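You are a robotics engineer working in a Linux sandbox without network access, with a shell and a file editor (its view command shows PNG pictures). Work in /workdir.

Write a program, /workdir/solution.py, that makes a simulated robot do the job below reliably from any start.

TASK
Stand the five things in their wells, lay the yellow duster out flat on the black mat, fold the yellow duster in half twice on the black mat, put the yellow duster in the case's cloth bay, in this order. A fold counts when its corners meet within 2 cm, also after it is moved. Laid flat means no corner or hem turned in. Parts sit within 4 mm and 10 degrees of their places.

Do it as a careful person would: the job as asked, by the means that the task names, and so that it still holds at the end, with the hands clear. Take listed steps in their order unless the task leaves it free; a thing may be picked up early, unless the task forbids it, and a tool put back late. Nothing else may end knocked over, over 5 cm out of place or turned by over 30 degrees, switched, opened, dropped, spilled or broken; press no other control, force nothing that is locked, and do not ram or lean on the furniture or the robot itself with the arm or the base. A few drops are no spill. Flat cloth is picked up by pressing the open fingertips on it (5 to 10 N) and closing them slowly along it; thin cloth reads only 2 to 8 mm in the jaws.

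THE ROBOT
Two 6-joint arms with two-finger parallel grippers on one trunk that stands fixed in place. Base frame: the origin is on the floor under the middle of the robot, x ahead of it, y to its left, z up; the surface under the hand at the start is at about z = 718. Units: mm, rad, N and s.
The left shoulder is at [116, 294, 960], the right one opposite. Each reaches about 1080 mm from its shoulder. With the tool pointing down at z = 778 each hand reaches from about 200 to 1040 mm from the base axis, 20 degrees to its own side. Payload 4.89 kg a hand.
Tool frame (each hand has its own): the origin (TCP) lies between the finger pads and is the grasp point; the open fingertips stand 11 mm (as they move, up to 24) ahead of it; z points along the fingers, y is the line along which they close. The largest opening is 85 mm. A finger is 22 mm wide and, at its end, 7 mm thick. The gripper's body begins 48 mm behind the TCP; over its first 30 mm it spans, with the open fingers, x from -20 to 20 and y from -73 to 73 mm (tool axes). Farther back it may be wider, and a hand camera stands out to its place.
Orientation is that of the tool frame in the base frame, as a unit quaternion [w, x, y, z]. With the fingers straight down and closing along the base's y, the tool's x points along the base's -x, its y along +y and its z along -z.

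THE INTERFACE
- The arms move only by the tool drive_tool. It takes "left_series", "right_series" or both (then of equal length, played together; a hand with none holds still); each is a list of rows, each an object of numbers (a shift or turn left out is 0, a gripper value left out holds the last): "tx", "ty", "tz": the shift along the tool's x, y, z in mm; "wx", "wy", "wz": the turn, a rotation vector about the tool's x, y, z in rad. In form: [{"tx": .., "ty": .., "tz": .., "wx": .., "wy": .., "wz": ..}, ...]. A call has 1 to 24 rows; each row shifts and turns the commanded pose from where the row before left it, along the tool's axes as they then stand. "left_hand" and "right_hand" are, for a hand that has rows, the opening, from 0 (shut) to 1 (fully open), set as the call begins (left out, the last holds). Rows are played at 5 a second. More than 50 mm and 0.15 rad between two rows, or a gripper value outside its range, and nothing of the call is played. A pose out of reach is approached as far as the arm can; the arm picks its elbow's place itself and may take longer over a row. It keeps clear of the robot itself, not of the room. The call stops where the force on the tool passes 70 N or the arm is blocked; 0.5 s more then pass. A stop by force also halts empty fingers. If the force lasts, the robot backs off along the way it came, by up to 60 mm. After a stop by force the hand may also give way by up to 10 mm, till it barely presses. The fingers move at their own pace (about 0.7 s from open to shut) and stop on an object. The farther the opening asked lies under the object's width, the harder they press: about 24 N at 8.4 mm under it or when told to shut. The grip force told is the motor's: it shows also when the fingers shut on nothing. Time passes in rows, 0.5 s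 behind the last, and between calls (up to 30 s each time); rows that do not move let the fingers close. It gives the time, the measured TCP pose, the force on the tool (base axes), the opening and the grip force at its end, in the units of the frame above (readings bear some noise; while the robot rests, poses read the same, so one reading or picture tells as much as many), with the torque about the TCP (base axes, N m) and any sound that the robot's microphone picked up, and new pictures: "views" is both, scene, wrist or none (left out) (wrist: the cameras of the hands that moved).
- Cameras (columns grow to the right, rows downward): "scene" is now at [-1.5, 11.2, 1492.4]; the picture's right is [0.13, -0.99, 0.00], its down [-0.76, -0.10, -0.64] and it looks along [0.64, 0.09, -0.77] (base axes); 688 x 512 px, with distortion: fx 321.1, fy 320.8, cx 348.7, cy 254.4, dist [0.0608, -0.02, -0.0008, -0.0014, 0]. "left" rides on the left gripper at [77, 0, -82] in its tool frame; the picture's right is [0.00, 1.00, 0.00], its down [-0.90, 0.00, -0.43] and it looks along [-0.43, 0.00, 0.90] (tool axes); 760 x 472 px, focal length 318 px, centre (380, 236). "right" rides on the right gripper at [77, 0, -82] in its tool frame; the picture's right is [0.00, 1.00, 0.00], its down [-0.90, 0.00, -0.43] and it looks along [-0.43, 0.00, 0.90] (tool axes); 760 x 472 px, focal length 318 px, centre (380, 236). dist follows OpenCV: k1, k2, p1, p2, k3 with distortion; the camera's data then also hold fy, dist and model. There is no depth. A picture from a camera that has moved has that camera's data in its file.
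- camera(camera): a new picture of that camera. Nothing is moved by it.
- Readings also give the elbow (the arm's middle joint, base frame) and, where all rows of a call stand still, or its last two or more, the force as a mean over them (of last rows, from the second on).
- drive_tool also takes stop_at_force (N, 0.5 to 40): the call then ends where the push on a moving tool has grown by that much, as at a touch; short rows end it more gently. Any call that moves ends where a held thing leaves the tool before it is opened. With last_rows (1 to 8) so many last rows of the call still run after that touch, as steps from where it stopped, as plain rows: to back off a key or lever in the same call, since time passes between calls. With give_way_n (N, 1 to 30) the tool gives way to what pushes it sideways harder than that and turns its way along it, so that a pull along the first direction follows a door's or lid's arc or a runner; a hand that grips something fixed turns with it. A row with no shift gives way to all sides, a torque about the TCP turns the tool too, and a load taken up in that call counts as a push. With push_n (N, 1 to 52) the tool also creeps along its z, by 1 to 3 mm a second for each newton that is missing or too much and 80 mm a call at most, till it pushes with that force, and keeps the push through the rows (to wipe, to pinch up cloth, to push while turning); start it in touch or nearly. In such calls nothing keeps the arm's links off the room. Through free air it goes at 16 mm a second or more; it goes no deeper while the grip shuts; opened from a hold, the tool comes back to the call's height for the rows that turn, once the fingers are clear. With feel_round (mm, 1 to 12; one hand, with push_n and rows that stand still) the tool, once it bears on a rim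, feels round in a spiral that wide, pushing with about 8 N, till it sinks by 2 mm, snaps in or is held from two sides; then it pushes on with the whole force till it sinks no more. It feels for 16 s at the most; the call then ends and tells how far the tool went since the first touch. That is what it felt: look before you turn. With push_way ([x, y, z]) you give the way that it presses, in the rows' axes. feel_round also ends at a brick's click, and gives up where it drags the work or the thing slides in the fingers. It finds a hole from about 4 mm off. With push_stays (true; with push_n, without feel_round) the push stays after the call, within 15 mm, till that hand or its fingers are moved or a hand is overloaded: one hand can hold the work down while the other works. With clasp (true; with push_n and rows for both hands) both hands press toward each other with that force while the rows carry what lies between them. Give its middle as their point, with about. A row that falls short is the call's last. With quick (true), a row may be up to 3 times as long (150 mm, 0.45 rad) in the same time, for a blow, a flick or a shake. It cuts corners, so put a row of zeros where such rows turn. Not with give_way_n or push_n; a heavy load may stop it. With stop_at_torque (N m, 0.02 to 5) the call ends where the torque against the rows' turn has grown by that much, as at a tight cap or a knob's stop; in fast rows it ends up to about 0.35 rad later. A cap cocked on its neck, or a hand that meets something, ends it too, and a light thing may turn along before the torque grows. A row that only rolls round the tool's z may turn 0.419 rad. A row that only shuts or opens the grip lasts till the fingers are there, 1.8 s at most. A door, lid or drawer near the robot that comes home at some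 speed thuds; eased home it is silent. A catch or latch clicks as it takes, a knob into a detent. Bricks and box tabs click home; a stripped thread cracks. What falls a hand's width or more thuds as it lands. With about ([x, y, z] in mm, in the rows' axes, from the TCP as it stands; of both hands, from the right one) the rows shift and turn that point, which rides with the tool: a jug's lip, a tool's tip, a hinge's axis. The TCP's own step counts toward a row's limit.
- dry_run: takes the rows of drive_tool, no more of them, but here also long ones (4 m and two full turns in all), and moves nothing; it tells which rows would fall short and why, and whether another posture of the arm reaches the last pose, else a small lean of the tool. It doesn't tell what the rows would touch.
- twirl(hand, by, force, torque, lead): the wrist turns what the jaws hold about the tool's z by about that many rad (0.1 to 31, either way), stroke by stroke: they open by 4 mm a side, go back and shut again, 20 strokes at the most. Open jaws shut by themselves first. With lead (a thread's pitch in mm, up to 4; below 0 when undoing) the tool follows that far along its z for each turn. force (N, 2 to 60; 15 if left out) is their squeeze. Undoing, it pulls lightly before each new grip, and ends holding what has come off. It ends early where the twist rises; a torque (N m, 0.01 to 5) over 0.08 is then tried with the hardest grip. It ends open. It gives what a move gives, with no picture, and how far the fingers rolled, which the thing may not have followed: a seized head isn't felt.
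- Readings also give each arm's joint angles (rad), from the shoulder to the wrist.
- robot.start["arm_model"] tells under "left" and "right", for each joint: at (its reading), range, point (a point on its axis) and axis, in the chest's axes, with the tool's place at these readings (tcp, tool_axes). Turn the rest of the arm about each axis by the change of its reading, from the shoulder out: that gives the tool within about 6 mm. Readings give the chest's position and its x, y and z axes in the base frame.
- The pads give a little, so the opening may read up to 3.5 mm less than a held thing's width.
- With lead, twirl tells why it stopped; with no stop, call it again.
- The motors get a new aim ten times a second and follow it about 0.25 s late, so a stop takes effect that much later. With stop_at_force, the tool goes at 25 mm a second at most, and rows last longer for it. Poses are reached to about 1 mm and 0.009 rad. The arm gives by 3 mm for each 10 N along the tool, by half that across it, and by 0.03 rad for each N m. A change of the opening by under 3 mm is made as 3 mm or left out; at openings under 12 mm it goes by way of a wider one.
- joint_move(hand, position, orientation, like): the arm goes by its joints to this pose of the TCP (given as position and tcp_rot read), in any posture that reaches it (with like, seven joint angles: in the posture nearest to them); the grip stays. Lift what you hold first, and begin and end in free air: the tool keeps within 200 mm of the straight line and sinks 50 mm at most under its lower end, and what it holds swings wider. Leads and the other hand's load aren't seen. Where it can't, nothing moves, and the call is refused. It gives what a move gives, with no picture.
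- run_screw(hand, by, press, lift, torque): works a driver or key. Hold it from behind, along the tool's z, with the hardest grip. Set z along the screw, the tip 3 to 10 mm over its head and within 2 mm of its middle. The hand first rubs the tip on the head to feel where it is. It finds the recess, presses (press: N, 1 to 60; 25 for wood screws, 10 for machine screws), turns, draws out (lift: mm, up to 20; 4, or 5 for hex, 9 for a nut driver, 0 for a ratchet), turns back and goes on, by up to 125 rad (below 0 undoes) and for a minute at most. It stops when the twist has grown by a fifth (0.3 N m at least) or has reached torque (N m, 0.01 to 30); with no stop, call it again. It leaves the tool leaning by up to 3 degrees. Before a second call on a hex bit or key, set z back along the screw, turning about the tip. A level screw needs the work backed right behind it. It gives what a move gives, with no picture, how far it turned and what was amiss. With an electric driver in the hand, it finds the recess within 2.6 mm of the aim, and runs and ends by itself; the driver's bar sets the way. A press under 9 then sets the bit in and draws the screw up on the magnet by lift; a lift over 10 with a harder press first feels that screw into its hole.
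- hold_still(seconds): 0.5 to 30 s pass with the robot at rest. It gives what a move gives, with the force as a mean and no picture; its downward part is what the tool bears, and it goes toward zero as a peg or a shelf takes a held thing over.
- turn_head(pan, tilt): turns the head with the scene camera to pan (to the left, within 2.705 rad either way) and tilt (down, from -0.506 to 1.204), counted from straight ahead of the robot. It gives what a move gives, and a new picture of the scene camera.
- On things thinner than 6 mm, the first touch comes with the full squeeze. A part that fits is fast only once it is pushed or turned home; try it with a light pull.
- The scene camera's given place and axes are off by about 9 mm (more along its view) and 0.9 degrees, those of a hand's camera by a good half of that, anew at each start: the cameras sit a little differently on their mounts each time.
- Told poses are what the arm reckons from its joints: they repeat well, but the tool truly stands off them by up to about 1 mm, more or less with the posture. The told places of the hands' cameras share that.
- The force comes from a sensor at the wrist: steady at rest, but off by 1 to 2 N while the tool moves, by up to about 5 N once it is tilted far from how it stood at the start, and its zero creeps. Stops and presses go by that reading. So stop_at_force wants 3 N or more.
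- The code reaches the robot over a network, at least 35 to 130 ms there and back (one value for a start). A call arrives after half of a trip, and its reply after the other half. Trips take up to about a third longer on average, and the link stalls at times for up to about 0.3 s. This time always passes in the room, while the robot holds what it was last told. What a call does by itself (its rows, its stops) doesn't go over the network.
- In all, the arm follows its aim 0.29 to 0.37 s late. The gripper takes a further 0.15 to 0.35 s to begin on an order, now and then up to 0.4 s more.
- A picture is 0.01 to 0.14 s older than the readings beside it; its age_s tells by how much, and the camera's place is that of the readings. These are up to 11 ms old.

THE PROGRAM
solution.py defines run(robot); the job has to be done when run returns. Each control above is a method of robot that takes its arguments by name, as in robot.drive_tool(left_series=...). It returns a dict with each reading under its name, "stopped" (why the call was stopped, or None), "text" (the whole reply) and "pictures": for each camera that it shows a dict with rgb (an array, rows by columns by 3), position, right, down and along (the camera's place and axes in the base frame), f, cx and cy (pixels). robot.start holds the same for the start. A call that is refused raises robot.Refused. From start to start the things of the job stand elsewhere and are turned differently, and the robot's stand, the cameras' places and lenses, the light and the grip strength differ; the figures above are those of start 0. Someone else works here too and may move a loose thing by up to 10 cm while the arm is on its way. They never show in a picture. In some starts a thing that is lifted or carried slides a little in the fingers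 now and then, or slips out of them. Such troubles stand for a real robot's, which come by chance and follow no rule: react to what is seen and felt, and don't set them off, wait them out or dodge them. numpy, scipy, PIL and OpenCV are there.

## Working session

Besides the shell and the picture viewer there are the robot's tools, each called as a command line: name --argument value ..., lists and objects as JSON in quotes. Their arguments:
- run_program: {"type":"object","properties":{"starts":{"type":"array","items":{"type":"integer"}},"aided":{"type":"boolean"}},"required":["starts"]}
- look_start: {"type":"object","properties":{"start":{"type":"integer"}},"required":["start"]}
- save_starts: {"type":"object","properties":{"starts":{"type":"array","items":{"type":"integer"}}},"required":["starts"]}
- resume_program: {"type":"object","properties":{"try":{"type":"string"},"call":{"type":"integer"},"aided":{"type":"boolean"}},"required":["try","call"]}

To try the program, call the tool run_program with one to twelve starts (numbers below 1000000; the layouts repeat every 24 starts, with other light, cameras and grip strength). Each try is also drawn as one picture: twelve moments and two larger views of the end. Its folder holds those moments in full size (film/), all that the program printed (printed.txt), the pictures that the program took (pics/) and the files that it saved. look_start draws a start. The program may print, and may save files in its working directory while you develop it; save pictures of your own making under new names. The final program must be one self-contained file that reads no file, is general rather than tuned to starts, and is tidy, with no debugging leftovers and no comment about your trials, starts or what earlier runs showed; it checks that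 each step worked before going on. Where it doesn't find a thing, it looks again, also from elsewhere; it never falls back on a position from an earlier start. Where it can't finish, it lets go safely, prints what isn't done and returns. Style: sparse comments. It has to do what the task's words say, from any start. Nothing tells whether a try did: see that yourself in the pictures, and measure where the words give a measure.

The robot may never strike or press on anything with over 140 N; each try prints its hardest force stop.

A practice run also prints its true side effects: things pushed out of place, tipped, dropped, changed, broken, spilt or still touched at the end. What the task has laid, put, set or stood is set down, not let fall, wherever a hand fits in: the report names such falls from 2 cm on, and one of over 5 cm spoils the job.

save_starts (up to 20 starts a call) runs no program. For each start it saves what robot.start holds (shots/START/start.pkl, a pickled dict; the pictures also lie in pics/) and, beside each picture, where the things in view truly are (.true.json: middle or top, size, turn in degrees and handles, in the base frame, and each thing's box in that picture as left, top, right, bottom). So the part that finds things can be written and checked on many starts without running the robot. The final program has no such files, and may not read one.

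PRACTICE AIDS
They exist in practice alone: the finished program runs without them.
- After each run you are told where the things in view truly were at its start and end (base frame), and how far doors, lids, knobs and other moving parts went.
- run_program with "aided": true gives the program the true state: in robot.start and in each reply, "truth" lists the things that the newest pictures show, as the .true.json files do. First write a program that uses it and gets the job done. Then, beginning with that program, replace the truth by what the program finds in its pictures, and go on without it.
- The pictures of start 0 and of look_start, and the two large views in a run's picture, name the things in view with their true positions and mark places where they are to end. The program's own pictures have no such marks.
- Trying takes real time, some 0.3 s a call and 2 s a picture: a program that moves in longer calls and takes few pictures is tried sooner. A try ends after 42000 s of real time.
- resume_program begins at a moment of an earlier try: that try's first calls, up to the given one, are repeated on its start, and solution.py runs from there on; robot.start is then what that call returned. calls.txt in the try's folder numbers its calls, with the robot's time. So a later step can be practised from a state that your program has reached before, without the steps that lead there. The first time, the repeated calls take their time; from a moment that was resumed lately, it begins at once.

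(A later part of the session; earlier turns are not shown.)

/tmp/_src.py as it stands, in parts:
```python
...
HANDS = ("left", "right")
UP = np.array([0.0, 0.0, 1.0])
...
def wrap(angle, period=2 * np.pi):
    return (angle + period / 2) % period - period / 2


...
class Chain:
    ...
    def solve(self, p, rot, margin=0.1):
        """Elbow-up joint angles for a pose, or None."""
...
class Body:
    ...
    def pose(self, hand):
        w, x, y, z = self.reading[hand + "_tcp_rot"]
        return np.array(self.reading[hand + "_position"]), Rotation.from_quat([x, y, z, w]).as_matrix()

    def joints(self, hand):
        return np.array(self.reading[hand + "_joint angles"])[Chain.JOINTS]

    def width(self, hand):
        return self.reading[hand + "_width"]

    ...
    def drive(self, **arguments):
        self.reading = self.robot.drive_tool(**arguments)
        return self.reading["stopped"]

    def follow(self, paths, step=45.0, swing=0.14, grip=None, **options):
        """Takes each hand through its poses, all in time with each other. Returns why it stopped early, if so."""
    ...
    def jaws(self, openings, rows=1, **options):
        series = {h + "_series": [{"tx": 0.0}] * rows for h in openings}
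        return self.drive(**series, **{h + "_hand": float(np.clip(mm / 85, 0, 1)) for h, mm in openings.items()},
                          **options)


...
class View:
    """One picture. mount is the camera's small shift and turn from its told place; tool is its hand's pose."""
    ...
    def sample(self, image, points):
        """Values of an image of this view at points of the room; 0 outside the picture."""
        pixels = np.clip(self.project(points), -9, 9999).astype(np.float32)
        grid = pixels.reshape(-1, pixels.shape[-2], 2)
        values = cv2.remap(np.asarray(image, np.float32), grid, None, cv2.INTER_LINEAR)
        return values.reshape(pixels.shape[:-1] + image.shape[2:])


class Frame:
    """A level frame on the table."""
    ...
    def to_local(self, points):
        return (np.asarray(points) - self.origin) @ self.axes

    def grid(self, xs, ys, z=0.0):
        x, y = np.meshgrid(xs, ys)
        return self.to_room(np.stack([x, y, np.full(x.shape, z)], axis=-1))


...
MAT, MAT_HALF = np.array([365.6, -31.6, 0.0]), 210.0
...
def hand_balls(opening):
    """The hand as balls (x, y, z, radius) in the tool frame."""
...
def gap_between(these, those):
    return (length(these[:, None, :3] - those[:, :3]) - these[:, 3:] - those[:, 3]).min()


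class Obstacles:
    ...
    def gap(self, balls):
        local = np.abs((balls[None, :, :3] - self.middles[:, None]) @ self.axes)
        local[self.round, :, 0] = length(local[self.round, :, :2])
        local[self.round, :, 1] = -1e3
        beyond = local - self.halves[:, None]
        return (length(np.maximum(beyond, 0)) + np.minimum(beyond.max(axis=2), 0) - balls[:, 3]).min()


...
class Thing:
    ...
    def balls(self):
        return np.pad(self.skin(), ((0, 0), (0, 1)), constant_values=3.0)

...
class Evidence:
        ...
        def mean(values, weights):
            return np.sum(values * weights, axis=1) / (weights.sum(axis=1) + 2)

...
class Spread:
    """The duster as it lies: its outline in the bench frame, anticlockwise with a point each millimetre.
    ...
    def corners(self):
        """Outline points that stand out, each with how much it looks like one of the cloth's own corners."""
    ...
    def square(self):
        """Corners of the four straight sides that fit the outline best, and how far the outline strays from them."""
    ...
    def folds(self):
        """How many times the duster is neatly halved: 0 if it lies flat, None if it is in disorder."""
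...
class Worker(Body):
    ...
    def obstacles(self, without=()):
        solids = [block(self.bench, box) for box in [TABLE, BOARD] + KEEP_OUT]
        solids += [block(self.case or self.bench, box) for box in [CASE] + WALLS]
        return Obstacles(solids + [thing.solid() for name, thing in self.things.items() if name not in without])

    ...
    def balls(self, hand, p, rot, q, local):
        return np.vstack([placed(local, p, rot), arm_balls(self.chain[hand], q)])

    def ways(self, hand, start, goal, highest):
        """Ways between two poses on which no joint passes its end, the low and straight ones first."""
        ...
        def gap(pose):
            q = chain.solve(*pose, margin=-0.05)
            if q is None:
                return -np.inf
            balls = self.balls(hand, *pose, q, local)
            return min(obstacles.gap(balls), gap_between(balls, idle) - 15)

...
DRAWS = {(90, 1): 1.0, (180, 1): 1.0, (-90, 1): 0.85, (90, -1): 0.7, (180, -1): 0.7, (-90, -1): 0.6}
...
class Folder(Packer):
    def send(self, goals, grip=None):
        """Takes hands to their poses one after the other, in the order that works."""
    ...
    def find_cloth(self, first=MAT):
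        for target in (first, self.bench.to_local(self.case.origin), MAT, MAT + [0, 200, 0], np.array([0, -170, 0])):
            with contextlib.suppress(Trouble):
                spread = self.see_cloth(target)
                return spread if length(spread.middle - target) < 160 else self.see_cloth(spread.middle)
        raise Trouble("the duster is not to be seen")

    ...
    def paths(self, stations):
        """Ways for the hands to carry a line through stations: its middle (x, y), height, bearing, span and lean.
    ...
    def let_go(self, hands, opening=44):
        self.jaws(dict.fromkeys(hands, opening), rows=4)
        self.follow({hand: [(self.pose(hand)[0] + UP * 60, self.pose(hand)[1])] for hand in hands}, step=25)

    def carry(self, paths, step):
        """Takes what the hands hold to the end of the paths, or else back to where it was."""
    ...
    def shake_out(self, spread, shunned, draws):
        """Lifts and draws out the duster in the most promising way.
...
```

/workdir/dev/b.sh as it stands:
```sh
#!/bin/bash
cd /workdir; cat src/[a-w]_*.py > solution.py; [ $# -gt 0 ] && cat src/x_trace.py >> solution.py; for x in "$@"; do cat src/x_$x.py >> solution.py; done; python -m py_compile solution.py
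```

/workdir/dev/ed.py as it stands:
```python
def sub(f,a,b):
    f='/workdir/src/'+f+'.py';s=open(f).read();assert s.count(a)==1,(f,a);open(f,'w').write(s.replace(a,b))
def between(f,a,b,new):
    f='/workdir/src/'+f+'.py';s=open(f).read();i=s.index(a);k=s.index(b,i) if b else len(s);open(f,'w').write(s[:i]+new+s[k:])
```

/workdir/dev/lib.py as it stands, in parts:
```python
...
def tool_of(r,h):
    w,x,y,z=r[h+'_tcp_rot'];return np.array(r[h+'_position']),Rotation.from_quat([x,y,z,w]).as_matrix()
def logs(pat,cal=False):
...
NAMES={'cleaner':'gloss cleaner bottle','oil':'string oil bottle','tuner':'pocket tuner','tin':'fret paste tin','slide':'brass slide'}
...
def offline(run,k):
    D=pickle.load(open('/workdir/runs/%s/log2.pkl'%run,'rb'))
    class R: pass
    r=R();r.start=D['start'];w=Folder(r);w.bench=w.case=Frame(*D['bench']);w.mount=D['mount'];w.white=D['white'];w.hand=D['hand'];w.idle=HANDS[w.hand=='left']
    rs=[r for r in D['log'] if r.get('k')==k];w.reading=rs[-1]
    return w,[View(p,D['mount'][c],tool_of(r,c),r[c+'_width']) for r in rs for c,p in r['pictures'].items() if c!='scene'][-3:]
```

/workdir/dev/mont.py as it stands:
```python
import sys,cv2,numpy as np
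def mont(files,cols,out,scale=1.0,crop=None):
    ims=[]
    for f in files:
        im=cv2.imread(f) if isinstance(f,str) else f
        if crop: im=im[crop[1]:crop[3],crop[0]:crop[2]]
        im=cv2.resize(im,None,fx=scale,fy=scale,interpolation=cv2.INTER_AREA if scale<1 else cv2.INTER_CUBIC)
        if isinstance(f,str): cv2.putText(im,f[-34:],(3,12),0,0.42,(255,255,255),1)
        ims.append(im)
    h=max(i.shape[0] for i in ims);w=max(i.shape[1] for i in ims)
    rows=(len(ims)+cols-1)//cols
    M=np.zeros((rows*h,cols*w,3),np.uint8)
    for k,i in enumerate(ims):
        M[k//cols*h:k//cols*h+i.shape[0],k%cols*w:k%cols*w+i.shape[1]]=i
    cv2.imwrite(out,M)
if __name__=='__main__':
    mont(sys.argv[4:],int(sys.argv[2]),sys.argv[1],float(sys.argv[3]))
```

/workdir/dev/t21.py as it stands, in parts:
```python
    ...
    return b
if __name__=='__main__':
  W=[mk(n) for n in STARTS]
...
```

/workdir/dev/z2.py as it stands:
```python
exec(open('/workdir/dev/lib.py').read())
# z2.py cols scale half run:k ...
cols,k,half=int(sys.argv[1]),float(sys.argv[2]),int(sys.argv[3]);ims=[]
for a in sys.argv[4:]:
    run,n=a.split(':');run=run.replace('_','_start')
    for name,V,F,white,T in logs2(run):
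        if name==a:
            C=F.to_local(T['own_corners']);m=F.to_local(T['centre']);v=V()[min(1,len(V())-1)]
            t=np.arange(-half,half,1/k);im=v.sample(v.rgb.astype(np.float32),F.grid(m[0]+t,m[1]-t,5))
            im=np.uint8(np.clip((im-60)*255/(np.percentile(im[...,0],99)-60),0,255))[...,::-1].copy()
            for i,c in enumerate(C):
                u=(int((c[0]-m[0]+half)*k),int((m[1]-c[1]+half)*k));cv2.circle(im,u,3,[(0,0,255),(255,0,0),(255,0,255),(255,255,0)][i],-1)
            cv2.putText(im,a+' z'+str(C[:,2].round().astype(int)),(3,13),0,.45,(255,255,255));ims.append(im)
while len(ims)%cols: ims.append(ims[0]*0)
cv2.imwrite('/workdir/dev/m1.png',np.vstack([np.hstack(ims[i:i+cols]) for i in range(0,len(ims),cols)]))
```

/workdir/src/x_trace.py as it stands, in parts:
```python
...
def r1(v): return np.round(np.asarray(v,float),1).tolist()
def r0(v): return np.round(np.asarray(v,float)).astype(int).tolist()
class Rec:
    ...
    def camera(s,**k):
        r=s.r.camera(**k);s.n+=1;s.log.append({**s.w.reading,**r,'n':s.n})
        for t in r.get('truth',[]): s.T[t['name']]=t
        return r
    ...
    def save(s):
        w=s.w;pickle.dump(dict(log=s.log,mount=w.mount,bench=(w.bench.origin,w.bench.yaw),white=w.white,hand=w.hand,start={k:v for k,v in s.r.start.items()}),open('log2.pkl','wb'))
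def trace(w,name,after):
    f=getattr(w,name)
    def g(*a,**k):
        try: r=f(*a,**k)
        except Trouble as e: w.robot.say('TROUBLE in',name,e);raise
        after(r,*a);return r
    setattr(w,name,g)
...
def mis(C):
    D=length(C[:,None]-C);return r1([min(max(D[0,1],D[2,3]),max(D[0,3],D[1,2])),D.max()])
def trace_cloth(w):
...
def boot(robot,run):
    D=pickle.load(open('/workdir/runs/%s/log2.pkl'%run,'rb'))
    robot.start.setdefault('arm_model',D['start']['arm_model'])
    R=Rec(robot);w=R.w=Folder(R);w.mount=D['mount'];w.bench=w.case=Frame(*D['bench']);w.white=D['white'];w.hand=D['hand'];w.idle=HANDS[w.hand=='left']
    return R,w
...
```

View /workdir/dev/m1.png

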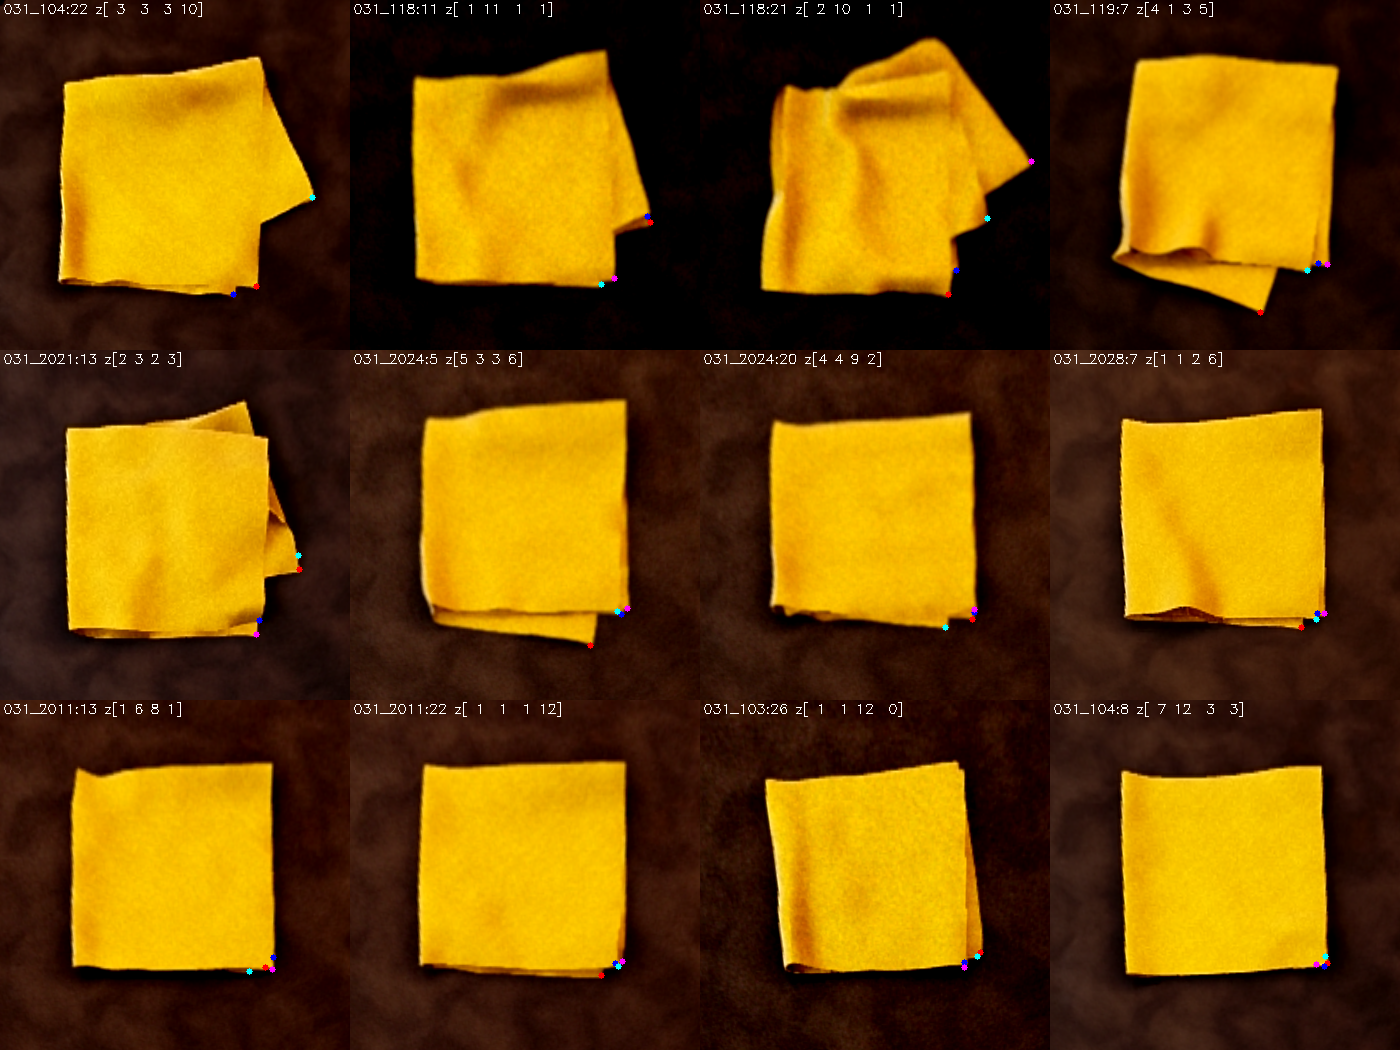

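```bash
cd /workdir
cat > src/x_p2.py <<'E'
def scoop(w,poses,inward,opening,push,steps=(26,14,0)):
    w.send({h:(p+UP*70,r) for h,(p,r) in poses.items()},opening)
    w.follow({h:[(p+UP*12,r),(p+UP*5,r),(p,r)] for h,(p,r) in poses.items()},step=20)
    w.jaws(dict.fromkeys(poses,opening),rows=3,push_n=push)
    for a,b in zip((opening,*steps),steps):
        S={h+'_series':[{'tx':0.},{'ty':float(r[:,1]@inward)*(a-b)/2},{'tx':0.},{'tx':0.}] for h,(p,r) in poses.items()}
        w.drive(**S,**{h+'_hand':b/85 for h in poses},push_n=push)
    print('widths',[w.width(h) for h in poses])
def peek(w,tag):
    for c in HANDS: w.robot.camera(camera=c)
    print(tag,r0(w.bench.to_local(w.robot.T['yellow duster']['own_corners'])-MAT))
def run(robot):
    q=open('/workdir/dev/which').read().strip().split('\n');open('/workdir/dev/which','w').write('\n'.join(q[1:]));run,var,*par=q[0].split();print(q[0]);par=[float(x) for x in par]
    R,w=boot(robot,run);trace_cloth(w)
    S=w.find_cloth();C=S.square()[0];peek(w,'before')
    y0,y1=np.sort(C[:,1]).reshape(2,2).mean(1);x0,x1=np.sort(C[:,0]).reshape(2,2).mean(1);L=x1-x0
    o,deep,lean=par[:3];y=(y0+30+y1-14)/2;span=y1-y0-44;A=np.pi/2
    if var=='direct':
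        way=1;a=x0+deep;end=x1-deep-8
        st=[(a,26,0),(a+8,60,0),(a+45,105,0),((a+end)/2+10,125,.3),(end-45,100,.8),(end-8,65,1),(end,48,1)]
    else:
        way=-1;a=x1-deep;far=MAT[0]-140;tip=far+L-deep-6;end=tip-deep-8;E=588
        st=[(a,26,0),(a,100,0),(a-60,340,0),(E+55,350,0),(E+45,270,0),(E-40,150,0),(E-160,85,0),(far,55,0),(far+45,105,0),((far+end)/2+10,125,.3),(end-45,100,.8),(end-8,65,1),(end,48,1)]
    P=next(w.paths([(x,y,h,A,span,l*lean) for x,h,l in st]))
    inward=w.bench.axes[:,0]*way
    scoop(w,{h:(p[0][0]-inward*o/2,p[0][1]) for h,p in P.items()},inward,o,8)
    w.carry(P,22);peek(w,'held');print(r0(w.bench.to_local(w.pose('left')[0])-MAT),r1(w.pose('left')[1][:,2]@w.bench.axes));w.let_go(HANDS);S=w.find_cloth()
    C=w.bench.to_local(R.T['yellow duster']['own_corners'])-MAT;print('after',r0(C),mis(C)[1],S.folds());R.save()
E
printf '027_start106 direct 40 35 0.5\n027_start106 slay 40 35 0\n' > dev/which; dev/b.sh p2
```

```text
(no output)
```

resume_program --try "027_start106" --call 192 --aided true

```text
start 106: the program ran to its end; ended at 530 s after 37 calls; force stops 0; side effects: none; picture: runs/032_start106/film.png
truly, at the start (base frame, mm): brass slide middle [834.0, 573.0, 735.0], turned 44.0 degrees; fret paste tin middle [882.0, 501.0, 755.0], turned 38.0 degrees; pocket tuner middle [697.0, 338.0, 758.0], turned 93.0 degrees; gloss cleaner bottle middle [796.0, 436.0, 777.0], turned 2.0 degrees; string oil bottle middle [789.0, 506.0, 757.0], turned 136.0 degrees; yellow duster middle [594.0, -8.0, 739.0], its own corners [[532.0, -71.0, 724.0], [583.0, 14.0, 724.0], [712.0, 58.0, 724.0], [588.0, -93.0, 724.0]], 28% lying open; black mat top [599.0, 9.0, 723.0], turned 44.0 degrees; case's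 cloth bay top [883.0, 241.0, 740.0], turned -136.0 degrees; coiled lead middle [868.0, -273.0, 1283.0], turned -136.0 degrees
truly, at the end (base frame, mm): brass slide middle [978.0, 351.0, 777.0], turned 140.0 degrees; fret paste tin middle [1028.0, 401.0, 767.0], turned 138.0 degrees; pocket tuner middle [960.0, 426.0, 770.0], turned 45.0 degrees; gloss cleaner bottle middle [1083.0, 347.0, 789.0], turned -8.0 degrees; string oil bottle middle [1033.0, 297.0, 781.0], turned 128.0 degrees; yellow duster middle [574.0, -67.0, 727.0], its own corners [[476.0, -64.0, 748.0], [483.0, -61.0, 741.0], [464.0, -67.0, 724.0], [467.0, -63.0, 725.0]], 26% lying open; black mat top [599.0, 9.0, 723.0], turned 44.0 degrees; case's cloth bay top [883.0, 241.0, 740.0], turned -136.0 degrees; coiled lead middle [868.0, -273.0, 1283.0], turned -136.0 degrees; coiled lead middle [874.0, -407.0, 1133.0], turned -46.0 degrees
027_start106 direct 40 35 0.5
before [[-161, -38, 4], [-159, -34, 2], [158, -40, 1], [154, -40, 2]]
widths [4.7, 2.3]
held [[99, -37, 31], [106, -32, 24], [150, -40, 1], [145, -40, 2]]
[116, -13, 44] [-0.5, 0.1, -0.9]
after [[139, -33, 25], [132, -31, 18], [150, -40, 1], [145, -40, 2]] 27.0 2
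```

resume_program --try "027_start106" --call 192 --aided true

```text
start 106: the program ran to its end; ended at 556 s after 41 calls; force stops 0; side effects: none; picture: runs/033_start106/film.png
truly, at the start (base frame, mm): brass slide middle [834.0, 573.0, 735.0], turned 44.0 degrees; fret paste tin middle [882.0, 501.0, 755.0], turned 38.0 degrees; pocket tuner middle [697.0, 338.0, 758.0], turned 93.0 degrees; gloss cleaner bottle middle [796.0, 436.0, 777.0], turned 2.0 degrees; string oil bottle middle [789.0, 506.0, 757.0], turned 136.0 degrees; yellow duster middle [594.0, -8.0, 739.0], its own corners [[532.0, -71.0, 724.0], [583.0, 14.0, 724.0], [712.0, 58.0, 724.0], [588.0, -93.0, 724.0]], 28% lying open; black mat top [599.0, 9.0, 723.0], turned 44.0 degrees; case's cloth bay top [883.0, 241.0, 740.0], turned -136.0 degrees; coiled lead middle [868.0, -273.0, 1283.0], turned -136.0 degrees
truly, at the end (base frame, mm): brass slide middle [978.0, 351.0, 777.0], turned 140.0 degrees; fret paste tin middle [1028.0, 401.0, 767.0], turned 138.0 degrees; pocket tuner middle [960.0, 426.0, 770.0], turned 45.0 degrees; gloss cleaner bottle middle [1083.0, 347.0, 789.0], turned -8.0 degrees; string oil bottle middle [1033.0, 297.0, 781.0], turned 128.0 degrees; yellow duster middle [583.0, -55.0, 728.0], its own corners [[471.0, -54.0, 724.0], [474.0, -62.0, 725.0], [490.0, -45.0, 726.0], [486.0, -47.0, 732.0]], 27% lying open; black mat top [599.0, 9.0, 723.0], turned 44.0 degrees; case's cloth bay top [883.0, 241.0, 740.0], turned -136.0 degrees; coiled lead middle [868.0, -273.0, 1283.0], turned -136.0 degrees; coiled lead middle [874.0, -407.0, 1133.0], turned -46.0 degrees
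027_start106 slay 40 35 0
before [[-161, -38, 4], [-159, -34, 2], [158, -40, 1], [154, -40, 2]]
widths [6.8, 5.7]
held [[136, -44, 1], [138, -36, 2], [96, -39, 17], [102, -38, 26]]
[94, -14, 44] [0.0, 0.1, -1.0]
after [[136, -44, 1], [139, -36, 2], [116, -37, 3], [120, -39, 9]] 23.4 2
```

```bash
cd /workdir && cat > dev/z3.py <<'E'
exec(open('/workdir/dev/lib.py').read())
rows=[]
for run in sys.argv[1:]:
    d=glob.glob('runs/%s_*'%run)[0];D=pickle.load(open(d+'/log2.pkl','rb'));F=Frame(*D['bench']);L=D['log']
    T={t['name']:t for t in L[-1]['truth']}['yellow duster'];m=F.to_local(T['centre']);t=np.arange(-120,120,.75);ims=[]
    for r in L[-5:-3]: ims.append(cv2.resize(list(r['pictures'].values())[0]['rgb'][100:420,140:620],(480,320)))
    for r in L[-3::2]:
        for c,p in r['pictures'].items(): v=View(p,D['mount'][c],tool_of(r,c),85);ims.append(v.sample(v.rgb,F.grid(m[0]+t,m[1]-t,5)).astype(np.uint8))
    rows.append(np.hstack(ims))
cv2.imwrite('dev/m1.png',np.vstack(rows)[...,::-1])
E
python dev/z3.py 032 033
```

```text
(no output)
```

View /workdir/dev/m1.png

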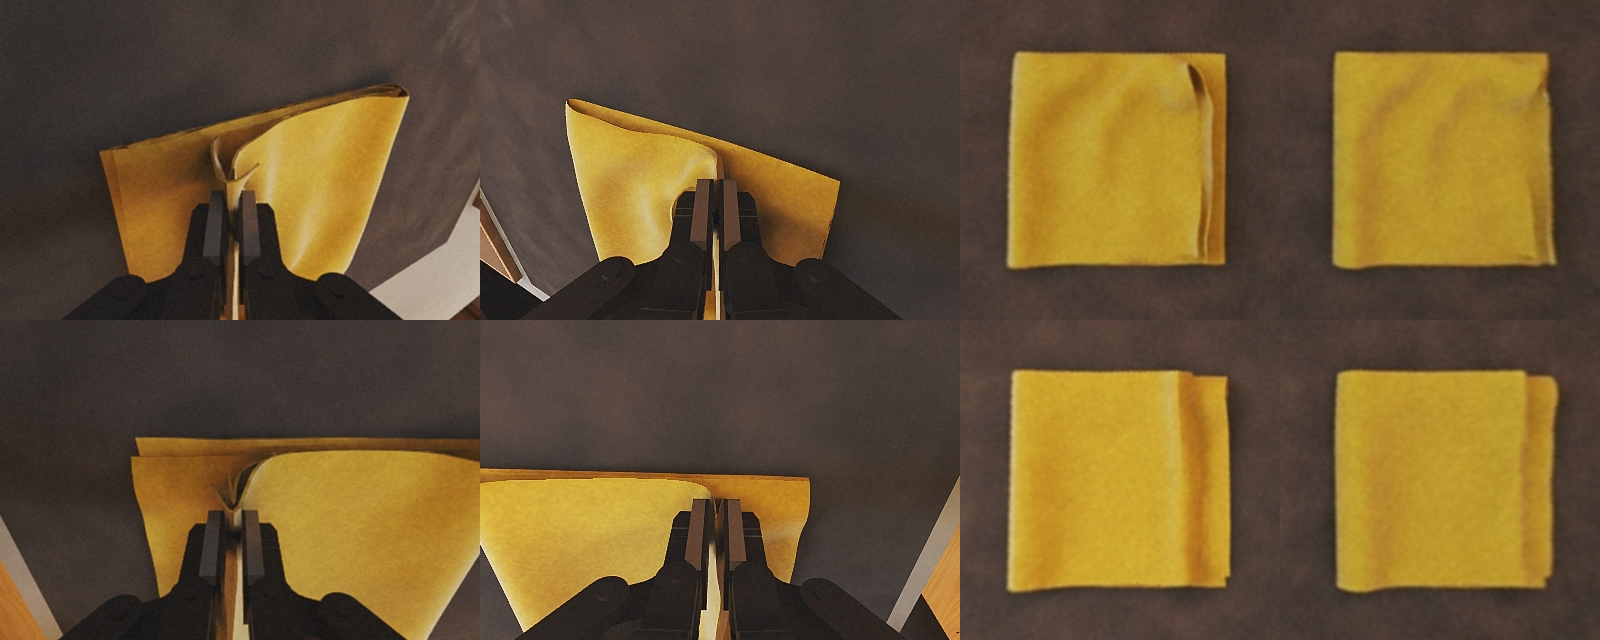

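```bash
cd /workdir && python - <<'E'
exec(open('dev/ed.py').read())
sub('x_p2',";w.let_go(HANDS);S=w.find_cloth()","""
    w.jaws(dict.fromkeys(HANDS,44),rows=4)
    if len(par)>3:
        Q=next(w.paths([(x,y,h,A,span,0) for x,h in ((end-24*lean-3,21+par[3]+3),(end-24*lean+5,21+par[3]),(end-24*lean+60,21+par[3]))]))
        w.follow(Q,step=10)
    w.let_go(HANDS);S=w.find_cloth()""")
E
printf '027_start106 direct 40 35 0.5 8\n027_start106 direct 32 27 0.5\n027_start106 direct 40 35 0.9\n' > dev/which; dev/b.sh p2
```

```text
(no output)
```

resume_program --try "027_start106" --call 192 --aided true

```text
start 106: the program ran to its end; ended at 537 s after 39 calls; force stops 0; side effects: none; picture: runs/034_start106/film.png
truly, at the start (base frame, mm): brass slide middle [834.0, 573.0, 735.0], turned 44.0 degrees; fret paste tin middle [882.0, 501.0, 755.0], turned 38.0 degrees; pocket tuner middle [697.0, 338.0, 758.0], turned 93.0 degrees; gloss cleaner bottle middle [796.0, 436.0, 777.0], turned 2.0 degrees; string oil bottle middle [789.0, 506.0, 757.0], turned 136.0 degrees; yellow duster middle [594.0, -8.0, 739.0], its own corners [[532.0, -71.0, 724.0], [583.0, 14.0, 724.0], [712.0, 58.0, 724.0], [588.0, -93.0, 724.0]], 28% lying open; black mat top [599.0, 9.0, 723.0], turned 44.0 degrees; case's cloth bay top [883.0, 241.0, 740.0], turned -136.0 degrees; coiled lead middle [868.0, -273.0, 1283.0], turned -136.0 degrees
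truly, at the end (base frame, mm): brass slide middle [978.0, 351.0, 777.0], turned 140.0 degrees; fret paste tin middle [1028.0, 401.0, 767.0], turned 138.0 degrees; pocket tuner middle [960.0, 426.0, 770.0], turned 45.0 degrees; gloss cleaner bottle middle [1083.0, 347.0, 789.0], turned -8.0 degrees; string oil bottle middle [1033.0, 297.0, 781.0], turned 128.0 degrees; yellow duster middle [555.0, -85.0, 727.0], its own corners [[453.0, -82.0, 743.0], [467.0, -75.0, 746.0], [447.0, -81.0, 724.0], [449.0, -78.0, 725.0]], 26% lying open; black mat top [599.0, 9.0, 723.0], turned 44.0 degrees; case's cloth bay top [883.0, 241.0, 740.0], turned -136.0 degrees; coiled lead middle [868.0, -273.0, 1283.0], turned -136.0 degrees; coiled lead middle [874.0, -407.0, 1133.0], turned -46.0 degrees
027_start106 direct 40 35 0.5 8
before [[-161, -38, 4], [-159, -34, 2], [158, -40, 1], [154, -40, 2]]
widths [4.7, 2.9]
held [[102, -37, 30], [107, -32, 25], [150, -40, 1], [145, -40, 2]]
[116, -13, 45] [-0.5, 0.1, -0.9]
after [[168, -37, 20], [153, -32, 23], [172, -42, 1], [168, -42, 2]] 30.3 2
```

resume_program --try "027_start106" --call 192 --aided true

```text
start 106: the program ran to its end; ended at 532 s after 38 calls; force stops 0; side effects: none; picture: runs/035_start106/film.png
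truly, at the start (base frame, mm): brass slide middle [834.0, 573.0, 735.0], turned 44.0 degrees; fret paste tin middle [882.0, 501.0, 755.0], turned 38.0 degrees; pocket tuner middle [697.0, 338.0, 758.0], turned 93.0 degrees; gloss cleaner bottle middle [796.0, 436.0, 777.0], turned 2.0 degrees; string oil bottle middle [789.0, 506.0, 757.0], turned 136.0 degrees; yellow duster middle [594.0, -8.0, 739.0], its own corners [[532.0, -71.0, 724.0], [583.0, 14.0, 724.0], [712.0, 58.0, 724.0], [588.0, -93.0, 724.0]], 28% lying open; black mat top [599.0, 9.0, 723.0], turned 44.0 degrees; case's cloth bay top [883.0, 241.0, 740.0], turned -136.0 degrees; coiled lead middle [868.0, -273.0, 1283.0], turned -136.0 degrees
truly, at the end (base frame, mm): brass slide middle [978.0, 351.0, 777.0], turned 140.0 degrees; fret paste tin middle [1028.0, 401.0, 767.0], turned 138.0 degrees; pocket tuner middle [960.0, 426.0, 770.0], turned 45.0 degrees; gloss cleaner bottle middle [1083.0, 347.0, 789.0], turned -8.0 degrees; string oil bottle middle [1033.0, 297.0, 781.0], turned 128.0 degrees; yellow duster middle [588.0, -36.0, 729.0], its own corners [[491.0, -48.0, 733.0], [663.0, 128.0, 734.0], [460.0, -67.0, 724.0], [463.0, -62.0, 725.0]], 36% lying open; black mat top [599.0, 9.0, 723.0], turned 44.0 degrees; case's cloth bay top [883.0, 241.0, 740.0], turned -136.0 degrees; coiled lead middle [868.0, -273.0, 1283.0], turned -136.0 degrees; coiled lead middle [874.0, -407.0, 1133.0], turned -46.0 degrees
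027_start106 direct 32 27 0.5
before [[-161, -38, 4], [-159, -34, 2], [158, -40, 1], [154, -40, 2]]
widths [3.1, 0.0]
held [[114, -37, 29], [-128, -41, 12], [153, -43, 1], [146, -43, 2]]
[124, -12, 48] [-0.5, 0.1, -0.9]
after [[117, -34, 10], [-129, -40, 11], [153, -43, 1], [147, -44, 2]] 281.7 None
```

resume_program --try "027_start106" --call 192 --aided true

```text
start 106: the program ran to its end; ended at 536 s after 38 calls; force stops 0; side effects: none; picture: runs/036_start106/film.png
truly, at the start (base frame, mm): brass slide middle [834.0, 573.0, 735.0], turned 44.0 degrees; fret paste tin middle [882.0, 501.0, 755.0], turned 38.0 degrees; pocket tuner middle [697.0, 338.0, 758.0], turned 93.0 degrees; gloss cleaner bottle middle [796.0, 436.0, 777.0], turned 2.0 degrees; string oil bottle middle [789.0, 506.0, 757.0], turned 136.0 degrees; yellow duster middle [594.0, -8.0, 739.0], its own corners [[532.0, -71.0, 724.0], [583.0, 14.0, 724.0], [712.0, 58.0, 724.0], [588.0, -93.0, 724.0]], 28% lying open; black mat top [599.0, 9.0, 723.0], turned 44.0 degrees; case's cloth bay top [883.0, 241.0, 740.0], turned -136.0 degrees; coiled lead middle [868.0, -273.0, 1283.0], turned -136.0 degrees
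truly, at the end (base frame, mm): brass slide middle [978.0, 351.0, 777.0], turned 140.0 degrees; fret paste tin middle [1028.0, 401.0, 767.0], turned 138.0 degrees; pocket tuner middle [960.0, 426.0, 770.0], turned 45.0 degrees; gloss cleaner bottle middle [1083.0, 347.0, 789.0], turned -8.0 degrees; string oil bottle middle [1033.0, 297.0, 781.0], turned 128.0 degrees; yellow duster middle [575.0, -66.0, 727.0], its own corners [[477.0, -65.0, 746.0], [487.0, -57.0, 744.0], [463.0, -67.0, 724.0], [466.0, -63.0, 725.0]], 26% lying open; black mat top [599.0, 9.0, 723.0], turned 44.0 degrees; case's cloth bay top [883.0, 241.0, 740.0], turned -136.0 degrees; coiled lead middle [868.0, -273.0, 1283.0], turned -136.0 degrees; coiled lead middle [874.0, -407.0, 1133.0], turned -46.0 degrees
027_start106 direct 40 35 0.9
before [[-161, -38, 4], [-159, -34, 2], [158, -40, 1], [154, -40, 2]]
widths [4.7, 2.9]
held [[96, -36, 39], [97, -32, 29], [150, -40, 1], [145, -41, 2]]
[116, -13, 45] [-0.8, 0.1, -0.6]
after [[139, -32, 23], [126, -31, 21], [150, -40, 1], [145, -41, 2]] 32.8 2
```

```bash
cd /workdir
cat > dev/t24.py <<'E'
exec(open('/workdir/dev/lib.py').read())
def put(w,h,p,rot):
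    x,y,z,s=Rotation.from_matrix(rot).as_quat();q=w.chain[h].solve(p,rot,-1);w.reading={**w.reading,h+'_position':p,h+'_tcp_rot':[s,x,y,z],h+'_joint angles':np.insert(q,2,0)}
if __name__=='__main__':
  for run,k in(('031_start107',9),('031_start100',2),('031_start2005',3),('031_start2009',4)):
    w,V=offline(run,k);S=Spread(V,w.bench,w.white)
    def shift(P,*a):
        G={h:(p[0][0]+UP*70,p[0][1]) for h,p in P.items()};print(run,{h:(g[0].round(),w.chain[h].solve(*g)) for h,g in G.items()},w.pose('right')[0],w.joints('right'))
        if 'left' in G: put(w,'left',*G['left'])
        idle=w.balls('left',*w.pose('left'),w.joints('left'),hand_balls(50));O=w.obstacles()
        for way in list(w.ways('right',w.pose('right'),G['right'],240))[:4]:
            B=[(lambda q:None if q is None else w.balls('right',*p,q,hand_balls(85)))(w.chain['right'].solve(*p,-.05)) for p in way]
            print([None if b is None else round(min(O.gap(b),99)) if O.gap(b)<gap_between(b,idle)-15 else 'a%d'%(gap_between(b,idle)-15) for b in B[::2]])
        return []
    w.shift=shift;print(w.shake_out(S,[],dict(DRAWS)))
E
python dev/t24.py | sed "s/, /,/g; s/'//g"
```

```text
031_start107 {left: (array([673.,186.,825.]),array([ 0.12, 0.58, 1.69, 2.28, 1.47,-1.45])),right: (array([673., 74.,825.]),array([ 0.48, 0.83, 1.23, 2.11, 1.48,-1.09]))} [ 480.  -559.6 1080.3] [-0.63 -0.15  1.87  1.72  1.57 -0.63]
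[99,99,99,99,99,68,6,20,31,14]
[99,99,99,99,99,32,-35,-69,-5,14]
[99,99,99,99,99,53,-3,37,12,14]
[99,99,99,99,93,19,-52,-34,-11,14]
(180,1)
031_start100 {left: (array([555., 63.,826.]),array([ 0.38, 0.53, 1.75, 2.19, 1.52,-2.56])),right: (array([393., 30.,826.]),array([0.71,0.4 ,2.02,2.5 ,1.62,0.51]))} [ 360.3 -199.8 1080.5] [ 0.26 -0.34  2.01  1.67  1.57  0.26]
[11,18,6,35,a50,a34]
[11,-4,-12,22,a37,a34]
[11,7,37,a28]
[11,-1,25,a28]
(90,1)
031_start2005 {left: (array([552.,286.,824.]),array([ 0.  , 0.33, 2.1 , 2.43, 1.57,-1.02])),right: (array([676., 82.,824.]),array([ 0.51, 0.88, 1.12, 2.  , 1.57,-1.6 ]))} [ 479.9 -560.3 1080.9] [-0.63 -0.15  1.87  1.72  1.57 -0.63]
[99,99,99,99,99,76,2,20,26,25]
[99,99,99,99,99,45,-38,-61,-27,25]
[99,99,99,99,99,53,4,11,17,25]
[99,99,99,99,99,24,-61,-52,-10,25]
(180,1)
031_start2009 {left: (array([648.,148.,826.]),array([0.21,0.64,1.51,1.96,1.54,0.16])),right: (array([484.,157.,826.]),array([0.8 ,0.68,1.54,2.36,1.72,0.84]))} [ 359.3 -200.7 1080.2] [ 0.26 -0.35  2.01  1.67  1.57  0.27]
[8,13,2,36,60,a66,a37]
[8,-3,-24,4,36,a31,a37]
[8,5,21,50,a64,a30]
[8,-2,-9,22,a46,a30]
(-90,1)
```

```bash
cd /workdir && cat > dev/pt.sh <<'E'
#!/bin/bash
# pack trace: run from to
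sed -E 's/t[0-9]+\/[0-9]+ //; s/, /,/g; s/\(left hand\): //; s/the force on the tool changed by as muc?h?//; s/\] \[[^]]*\]$/]/' /workdir/runs/${1/_/_start}/trace.txt | awk -v a=$2 -v b=$3 '$1>=a&&$1<=b&&!/ well /&&!(/STOP row 1[01]/)' | cut -c1-100 | tr '\n' '|' ; echo
E
chmod +x dev/pt.sh; dev/pt.sh 031_2005 0 175; echo; dev/pt.sh 031_2021 0 175 | sed -E 's/[0-9]+ found [a-z]+ [^|]*18.5\|//g'
```

```text
16 found cleaner 0.76 [-107,-257,42] tilt 0 err [-0.5,0.2,0.5] 0.0|16 found oil 0.79 [87,-252,34] tilt 0 err [-0.0,0.1,-0.1] 0.0|16 found tuner 0.83 [-118,-170,36] tilt 1 err [-0.3,-0.1,0.7] 0.0|16 found tin 0.61 [10,-196,32] tilt 1 err [-0.2,-0.6,0.3] 0.0|16 found slide 0.71 [-237,-230,43] tilt 0 err [-0.3,-0.4,0.9] 0.0|22 picked tin lean 13 open 78 51.7 held [3.8,-0.3,22.6]|25 in_hand [3.7,0.0,22.9] [-11.5,0.1] err [-0.2,-0.0,0.6] 1|27 lowered True [-0.6,0.2,0.2]|36 picked cleaner lean 12 open 64 36.5 held [3.6,-0.9,23.3]|39 in_hand [3.1,0.0,23.7] [-13.1,-0.0] err [-0.5,0.0,-0.7] 1|42 in_hand [2.8,0.0,23.9] [-13.3,-0.0] err [-0.8,0.5,-0.4] 0|44    STOP row 9  [0.0,-0.2,-12.7] [0.5,0.0,1.1]|45    STOP feel  [0.1,-0.8,-0.9] [0.9,-0.5,7.0]|46 lowered False [1.2,-0.3,30.4]|49 in_hand [2.1,0.1,24.6] [-11.6,0.1] err [-1.4,0.7,-1.3] 4|51    STOP row 9  [0.6,-0.7,-13.2] [0.5,-0.5,1.4]|52    STOP feel  [0.9,0.6,0.0] [0.3,-3.2,8.6]|53 lowered False [-1.7,-0.5,30.5]|56 in_hand [1.9,0.1,25.5] [-9.9,0.1] err [-1.9,0.5,-2.2] 4|59 in_hand [1.7,0.1,25.5] [-9.2,0.0] err [-1.8,0.4,-2.0] 2|61    STOP row 6  [-0.1,0.0,-4.1] [0.5,-0.3,0.4]|62    STOP feel row 1 it sank and bears again,or is held from [-1.4,1.4,-10.4] [0.4,0.4,0.5]|63 lowered False [0.2,-2.4,33.6]|66 in_hand [1.8,0.1,25.3] [-8.9,0.1] err [-2.1,0.8,-1.3] 1|68 lowered True [-0.0,-0.2,-0.1]|82 found cleaner 0.78 [11,-185,55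] tilt 0 err [-0.4,0.3,0.6] 0.0|82 found oil 0.79 [87,-252,34] tilt 0 err [0.1,0.3,-0.0] 0.0|82 found tuner 0.71 [-249,79,25] tilt 95 err [-1.0,-0.2,1.3] 0.0|82 found tin 0.52 [-218,211,44] tilt 0 err [-3.2,-2.3,5.0] 18.5|82 found slide 0.73 [-237,-230,43] tilt 0 err [-0.2,-0.4,1.0] 0.0|88 found tuner 0.74 [-248,79,24] tilt 90 err [-0.8,0.3,0.2] 0.0|94 picked cleaner lean 57 open 64 36.5 held [-11.3,-0.5,18.6]|98 in_hand [-11.6,0.1,19.5] [48.2,0.0] err [-0.0,-1.0,-1.0] 1|102 in_hand [-11.8,0.1,19.8] [48.2,0.1] err [-0.2,-0.2,-0.4] 0|104    STOP row 4  [0.7,-0.9,-4.2] [0.4,0.9,3.5]|104 lowered True [-0.3,0.5,0.5]|119 found cleaner 0.79 [-61,-184,55] tilt 0 err [-1.1,0.1,1.0] 0.0|119 found oil 0.78 [87,-252,34] tilt 0 err [0.1,0.1,0.0] 0.0|119 found tuner 0.71 [-249,79,25] tilt 95 err [-1.1,-0.1,1.1] 0.0|119 found tin 0.52 [-218,211,44] tilt 0 err [-2.9,-2.6,5.0] 18.5|119 found slide 0.75 [-237,-230,43] tilt 0 err [-0.2,-0.5,0.8] 0.0|125 found tuner 0.75 [-248,79,24] tilt 90 err [-0.7,0.1,0.5] 0.0|125 TROUBLE in pick there is no free way for the left hand|137 found cleaner 0.78 [-61,-184,55] tilt 0 err [-1.2,0.1,1.0] 0.0|137 found oil 0.78 [87,-252,34] tilt 0 err [-0.1,0.1,0.0] 0.0|137 found tuner 0.72 [-249,79,25] tilt 95 err [-0.9,-0.3,1.2] 0.0|137 found tin 0.52 [-218,211,44] tilt 0 err [-3.1,-2.2,5.0] 18.5|137 found slide 0.75 [-237,-230,43] tilt 0 err [-0.2,-0.5,1.0] 0.0|143 found tuner 0.74 [-249,79,24] tilt 89 err [-0.9,0.2,0.1] 0.0|143 TROUBLE in pick there is no free way for the left hand|155 found cleaner 0.79 [-60,-184,55] tilt 0 err [-0.9,0.2,0.7] 0.0|155 found oil 0.79 [87,-252,34] tilt 0 err [0.3,0.2,-0.1] 0.0|155 found tuner 0.72 [-249,79,25] tilt 95 err [-0.9,-0.1,1.2] 0.0|155 found tin 0.52 [-218,211,44] tilt 0 err [-2.8,-2.4,5.0] 18.5|155 found slide 0.74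 [-237,-230,43] tilt 0 err [-0.1,-0.4,0.7] 0.0|161 found tuner 0.74 [-248,79,25] tilt 90 err [-0.7,0.1,0.7] 0.0|167 picked cleaner lean 57 open 64 36.5 held [-11.1,-0.4,19.2]|171 in_hand [-11.6,0.1,20.3] [48.1,-0.0] err [-0.3,-0.7,-0.9] 1|174    STOP feel row 1 it sank and bears again,or is held from [-1.8,-2.1,-17.9] [2.1,0.1,2.5]|174 lowered True [3.4,0.6,-8.8]|

16 found cleaner 0.71 [20,-195,56] tilt 0 err [-0.5,0.3,0.9] 0.0|16 found oil 0.66 [134,-159,47] tilt 0 err [-0.8,-0.0,0.4] 0.0|16 found tuner 0.8 [80,-185,37] tilt 0 err [-0.9,-0.1,1.2] 0.0|16 found tin 0.61 [-183,-206,32] tilt 1 err [-0.2,0.1,-0.5] 0.0|16 found slide 0.63 [-263,-253,31] tilt 0 err [-0.2,0.0,0.1] 0.0|23 picked tin lean 48 open 78 51.6 held [-14.3,-0.8,15.7]|28 in_hand [-13.9,0.1,15.4] [41.8,0.0] err [-0.5,-0.1,0.2] 1|30 lowered True [-0.2,0.1,1.0]|40 picked oil lean 47 open 55 28.7 held [-8.5,0.9,18.8]|45 in_hand [-8.5,0.0,19.0] [42.1,0.0] err [-0.2,0.1,0.2] 0|47    STOP row 6  [-0.2,0.3,-5.4] [-3.8,0.8,2.1]|48    STOP feel row 1 it sank and bears again,or is held from [-1.1,-0.4,-17.1] [-1.3,1.2,1.3]|48 lowered True [1.3,-0.5,0.8]|58 picked slide lean 24 open 50 24.1 held [9.5,-0.1,27.0]|61 in_hand [9.5,-0.1,27.2] [-23.1,-0.1] err [-0.2,-0.4,0.5] 0|63 lowered True [0.0,0.1,0.7]|71 picked tuner lean 36 open 50 24.1 held [12.1,0.4,23.0]|74 in_hand [12.4,-0.0,24.1] [-34.1,-0.0] err [-0.6,-0.4,0.2] 0|76 lowered True [0.3,0.3,1.0]|84 picked cleaner lean 0 open 64 36.5 held [-0.2,-0.3,21.7]|87 in_hand [-0.9,-0.0,22.1] [0.3,0.0] err [-0.2,0.3,0.1] 1|89    STOP row 4  [-0.2,0.3,-2.7] [-0.6,0.6,0.5]|89 lowered True [-0.5,-0.3,2.1]|103 found cleaner 0.75 [80,-185,55] tilt 0 err [-0.0,-0.1,0.4] 0.0|109 picked cleaner lean 0 open 64 36.5 held [-0.5,-0.2,22.3]|112 in_hand [-1.0,-0.0,23.4] [0.5,-0.0] err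 [-0.3,0.0,-1.7] 1|114    STOP row 4  [0.3,0.0,-3.6] [-0.6,0.2,0.5]|114 lowered True [0.3,0.1,1.4]|128 found cleaner 0.75 [80,-186,55] tilt 0 err [-0.3,-0.4,0.2] 0.0|134 picked cleaner lean 0 open 64 36.5 held [-0.3,-0.3,21.8]|137 in_hand [-0.9,-0.0,22.5] [0.4,-0.0] err [-0.6,-0.0,-1.4] 1|139    STOP row 4  [0.1,0.3,-4.0] [-0.1,1.1,1.0]|139 lowered True [0.0,-0.4,1.3]|153 found cleaner 0.75 [80,-186,56] tilt 0 err [0.4,-0.1,0.8] 0.0|159 picked cleaner lean 0 open 64 36.5 held [-0.2,0.4,22.8]|162 in_hand [-2.1,-0.1,25.5] [-0.5,-0.1] err [-0.6,0.9,-2.9] 0|164    STOP row 4  [-0.2,0.9,-5.8] [-0.7,0.4,0.9]|164 lowered True [-0.4,-0.1,-0.3]|
```

```bash
cd /workdir && cat > dev/pv.py <<'E'
exec(open('/workdir/dev/lib.py').read())
# pv.py run cols scale n n n
D=pickle.load(open('runs/%s/log2.pkl'%sys.argv[1].replace('_','_start'),'rb'));F=Frame(*D['bench']);ims=[]
for n in map(int,sys.argv[4:]):
    r=min(D['log'],key=lambda r:abs(r['n']-n));im=list(r['pictures'].values())[0]['rgb'][...,::-1].copy();cv2.putText(im,str(r['n']),(5,25),0,.9,(0,255,0),2);ims.append(im)
    T={t['name']:t for t in r.get('truth',[])};b=T.get("case's cloth bay")
    print(r['n'],b and (F.to_local(b['top']).round(),round(wrap(b['yaw']-np.degrees(F.yaw),360),1)),{k:F.to_local(T[v]['centre']).round().astype(int).tolist() for k,v in NAMES.items() if v in T})
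mont(ims,int(sys.argv[2]),'/workdir/dev/m1.png',float(sys.argv[3]))
E
python dev/pv.py 031_2005 3 0.6 25 32 39 42 59 76 | sed "s/, /,/g; s/'//g"; grep " well " runs/031_start2005/trace.txt | head -8 | cut -d' ' -f1,4- | tr '\n' '|'
```

```text
25 (array([ 1., 1.,17.]),np.float64(0.4)) {cleaner: [-107,-257,42],oil: [87,-252,34],tuner: [-117,-170,35],tin: [-215,-13,85],slide: [-237,-230,42]}
31 (array([ 1., 1.,17.]),np.float64(0.4)) {cleaner: [-107,-257,42],oil: [87,-252,34],tuner: [-117,-170,35],tin: [-215,-11,44],slide: [-237,-230,42]}
39 (array([-13.,134., 16.]),np.float64(-24.6)) {cleaner: [-219,64,109],oil: [87,-252,34],tuner: [-250,78,24],tin: [-215,214,39],slide: [-237,-230,42]}
42 (array([-13.,134., 16.]),np.float64(-24.6)) {cleaner: [-211,74,109],oil: [87,-252,34],tuner: [-250,78,24],tin: [-215,214,39],slide: [-237,-230,42]}
59 (array([-13.,134., 16.]),np.float64(-24.6)) {cleaner: [-205,80,111],oil: [87,-252,34],tuner: [-248,79,24],tin: [-215,214,39],slide: [-237,-230,42]}
76 (array([-13.,134., 16.]),np.float64(-24.6)) {cleaner: [11,-186,54],oil: [87,-252,34],tuner: [-248,79,24],tin: [-215,214,39],slide: [-237,-230,42]}
25 [0.9, 0.2] -0.1|39 [5.5, 8.8] 0.2|42 [5.5, 8.8] 0.2|49 [5.5, 8.8] 0.2|56 [10.6, 16.0] 0.1|59 [10.0, 15.7] 0.1|98 [96.7, 413.5] -57.2|171 [27.8, 218.4] -22.9|
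```

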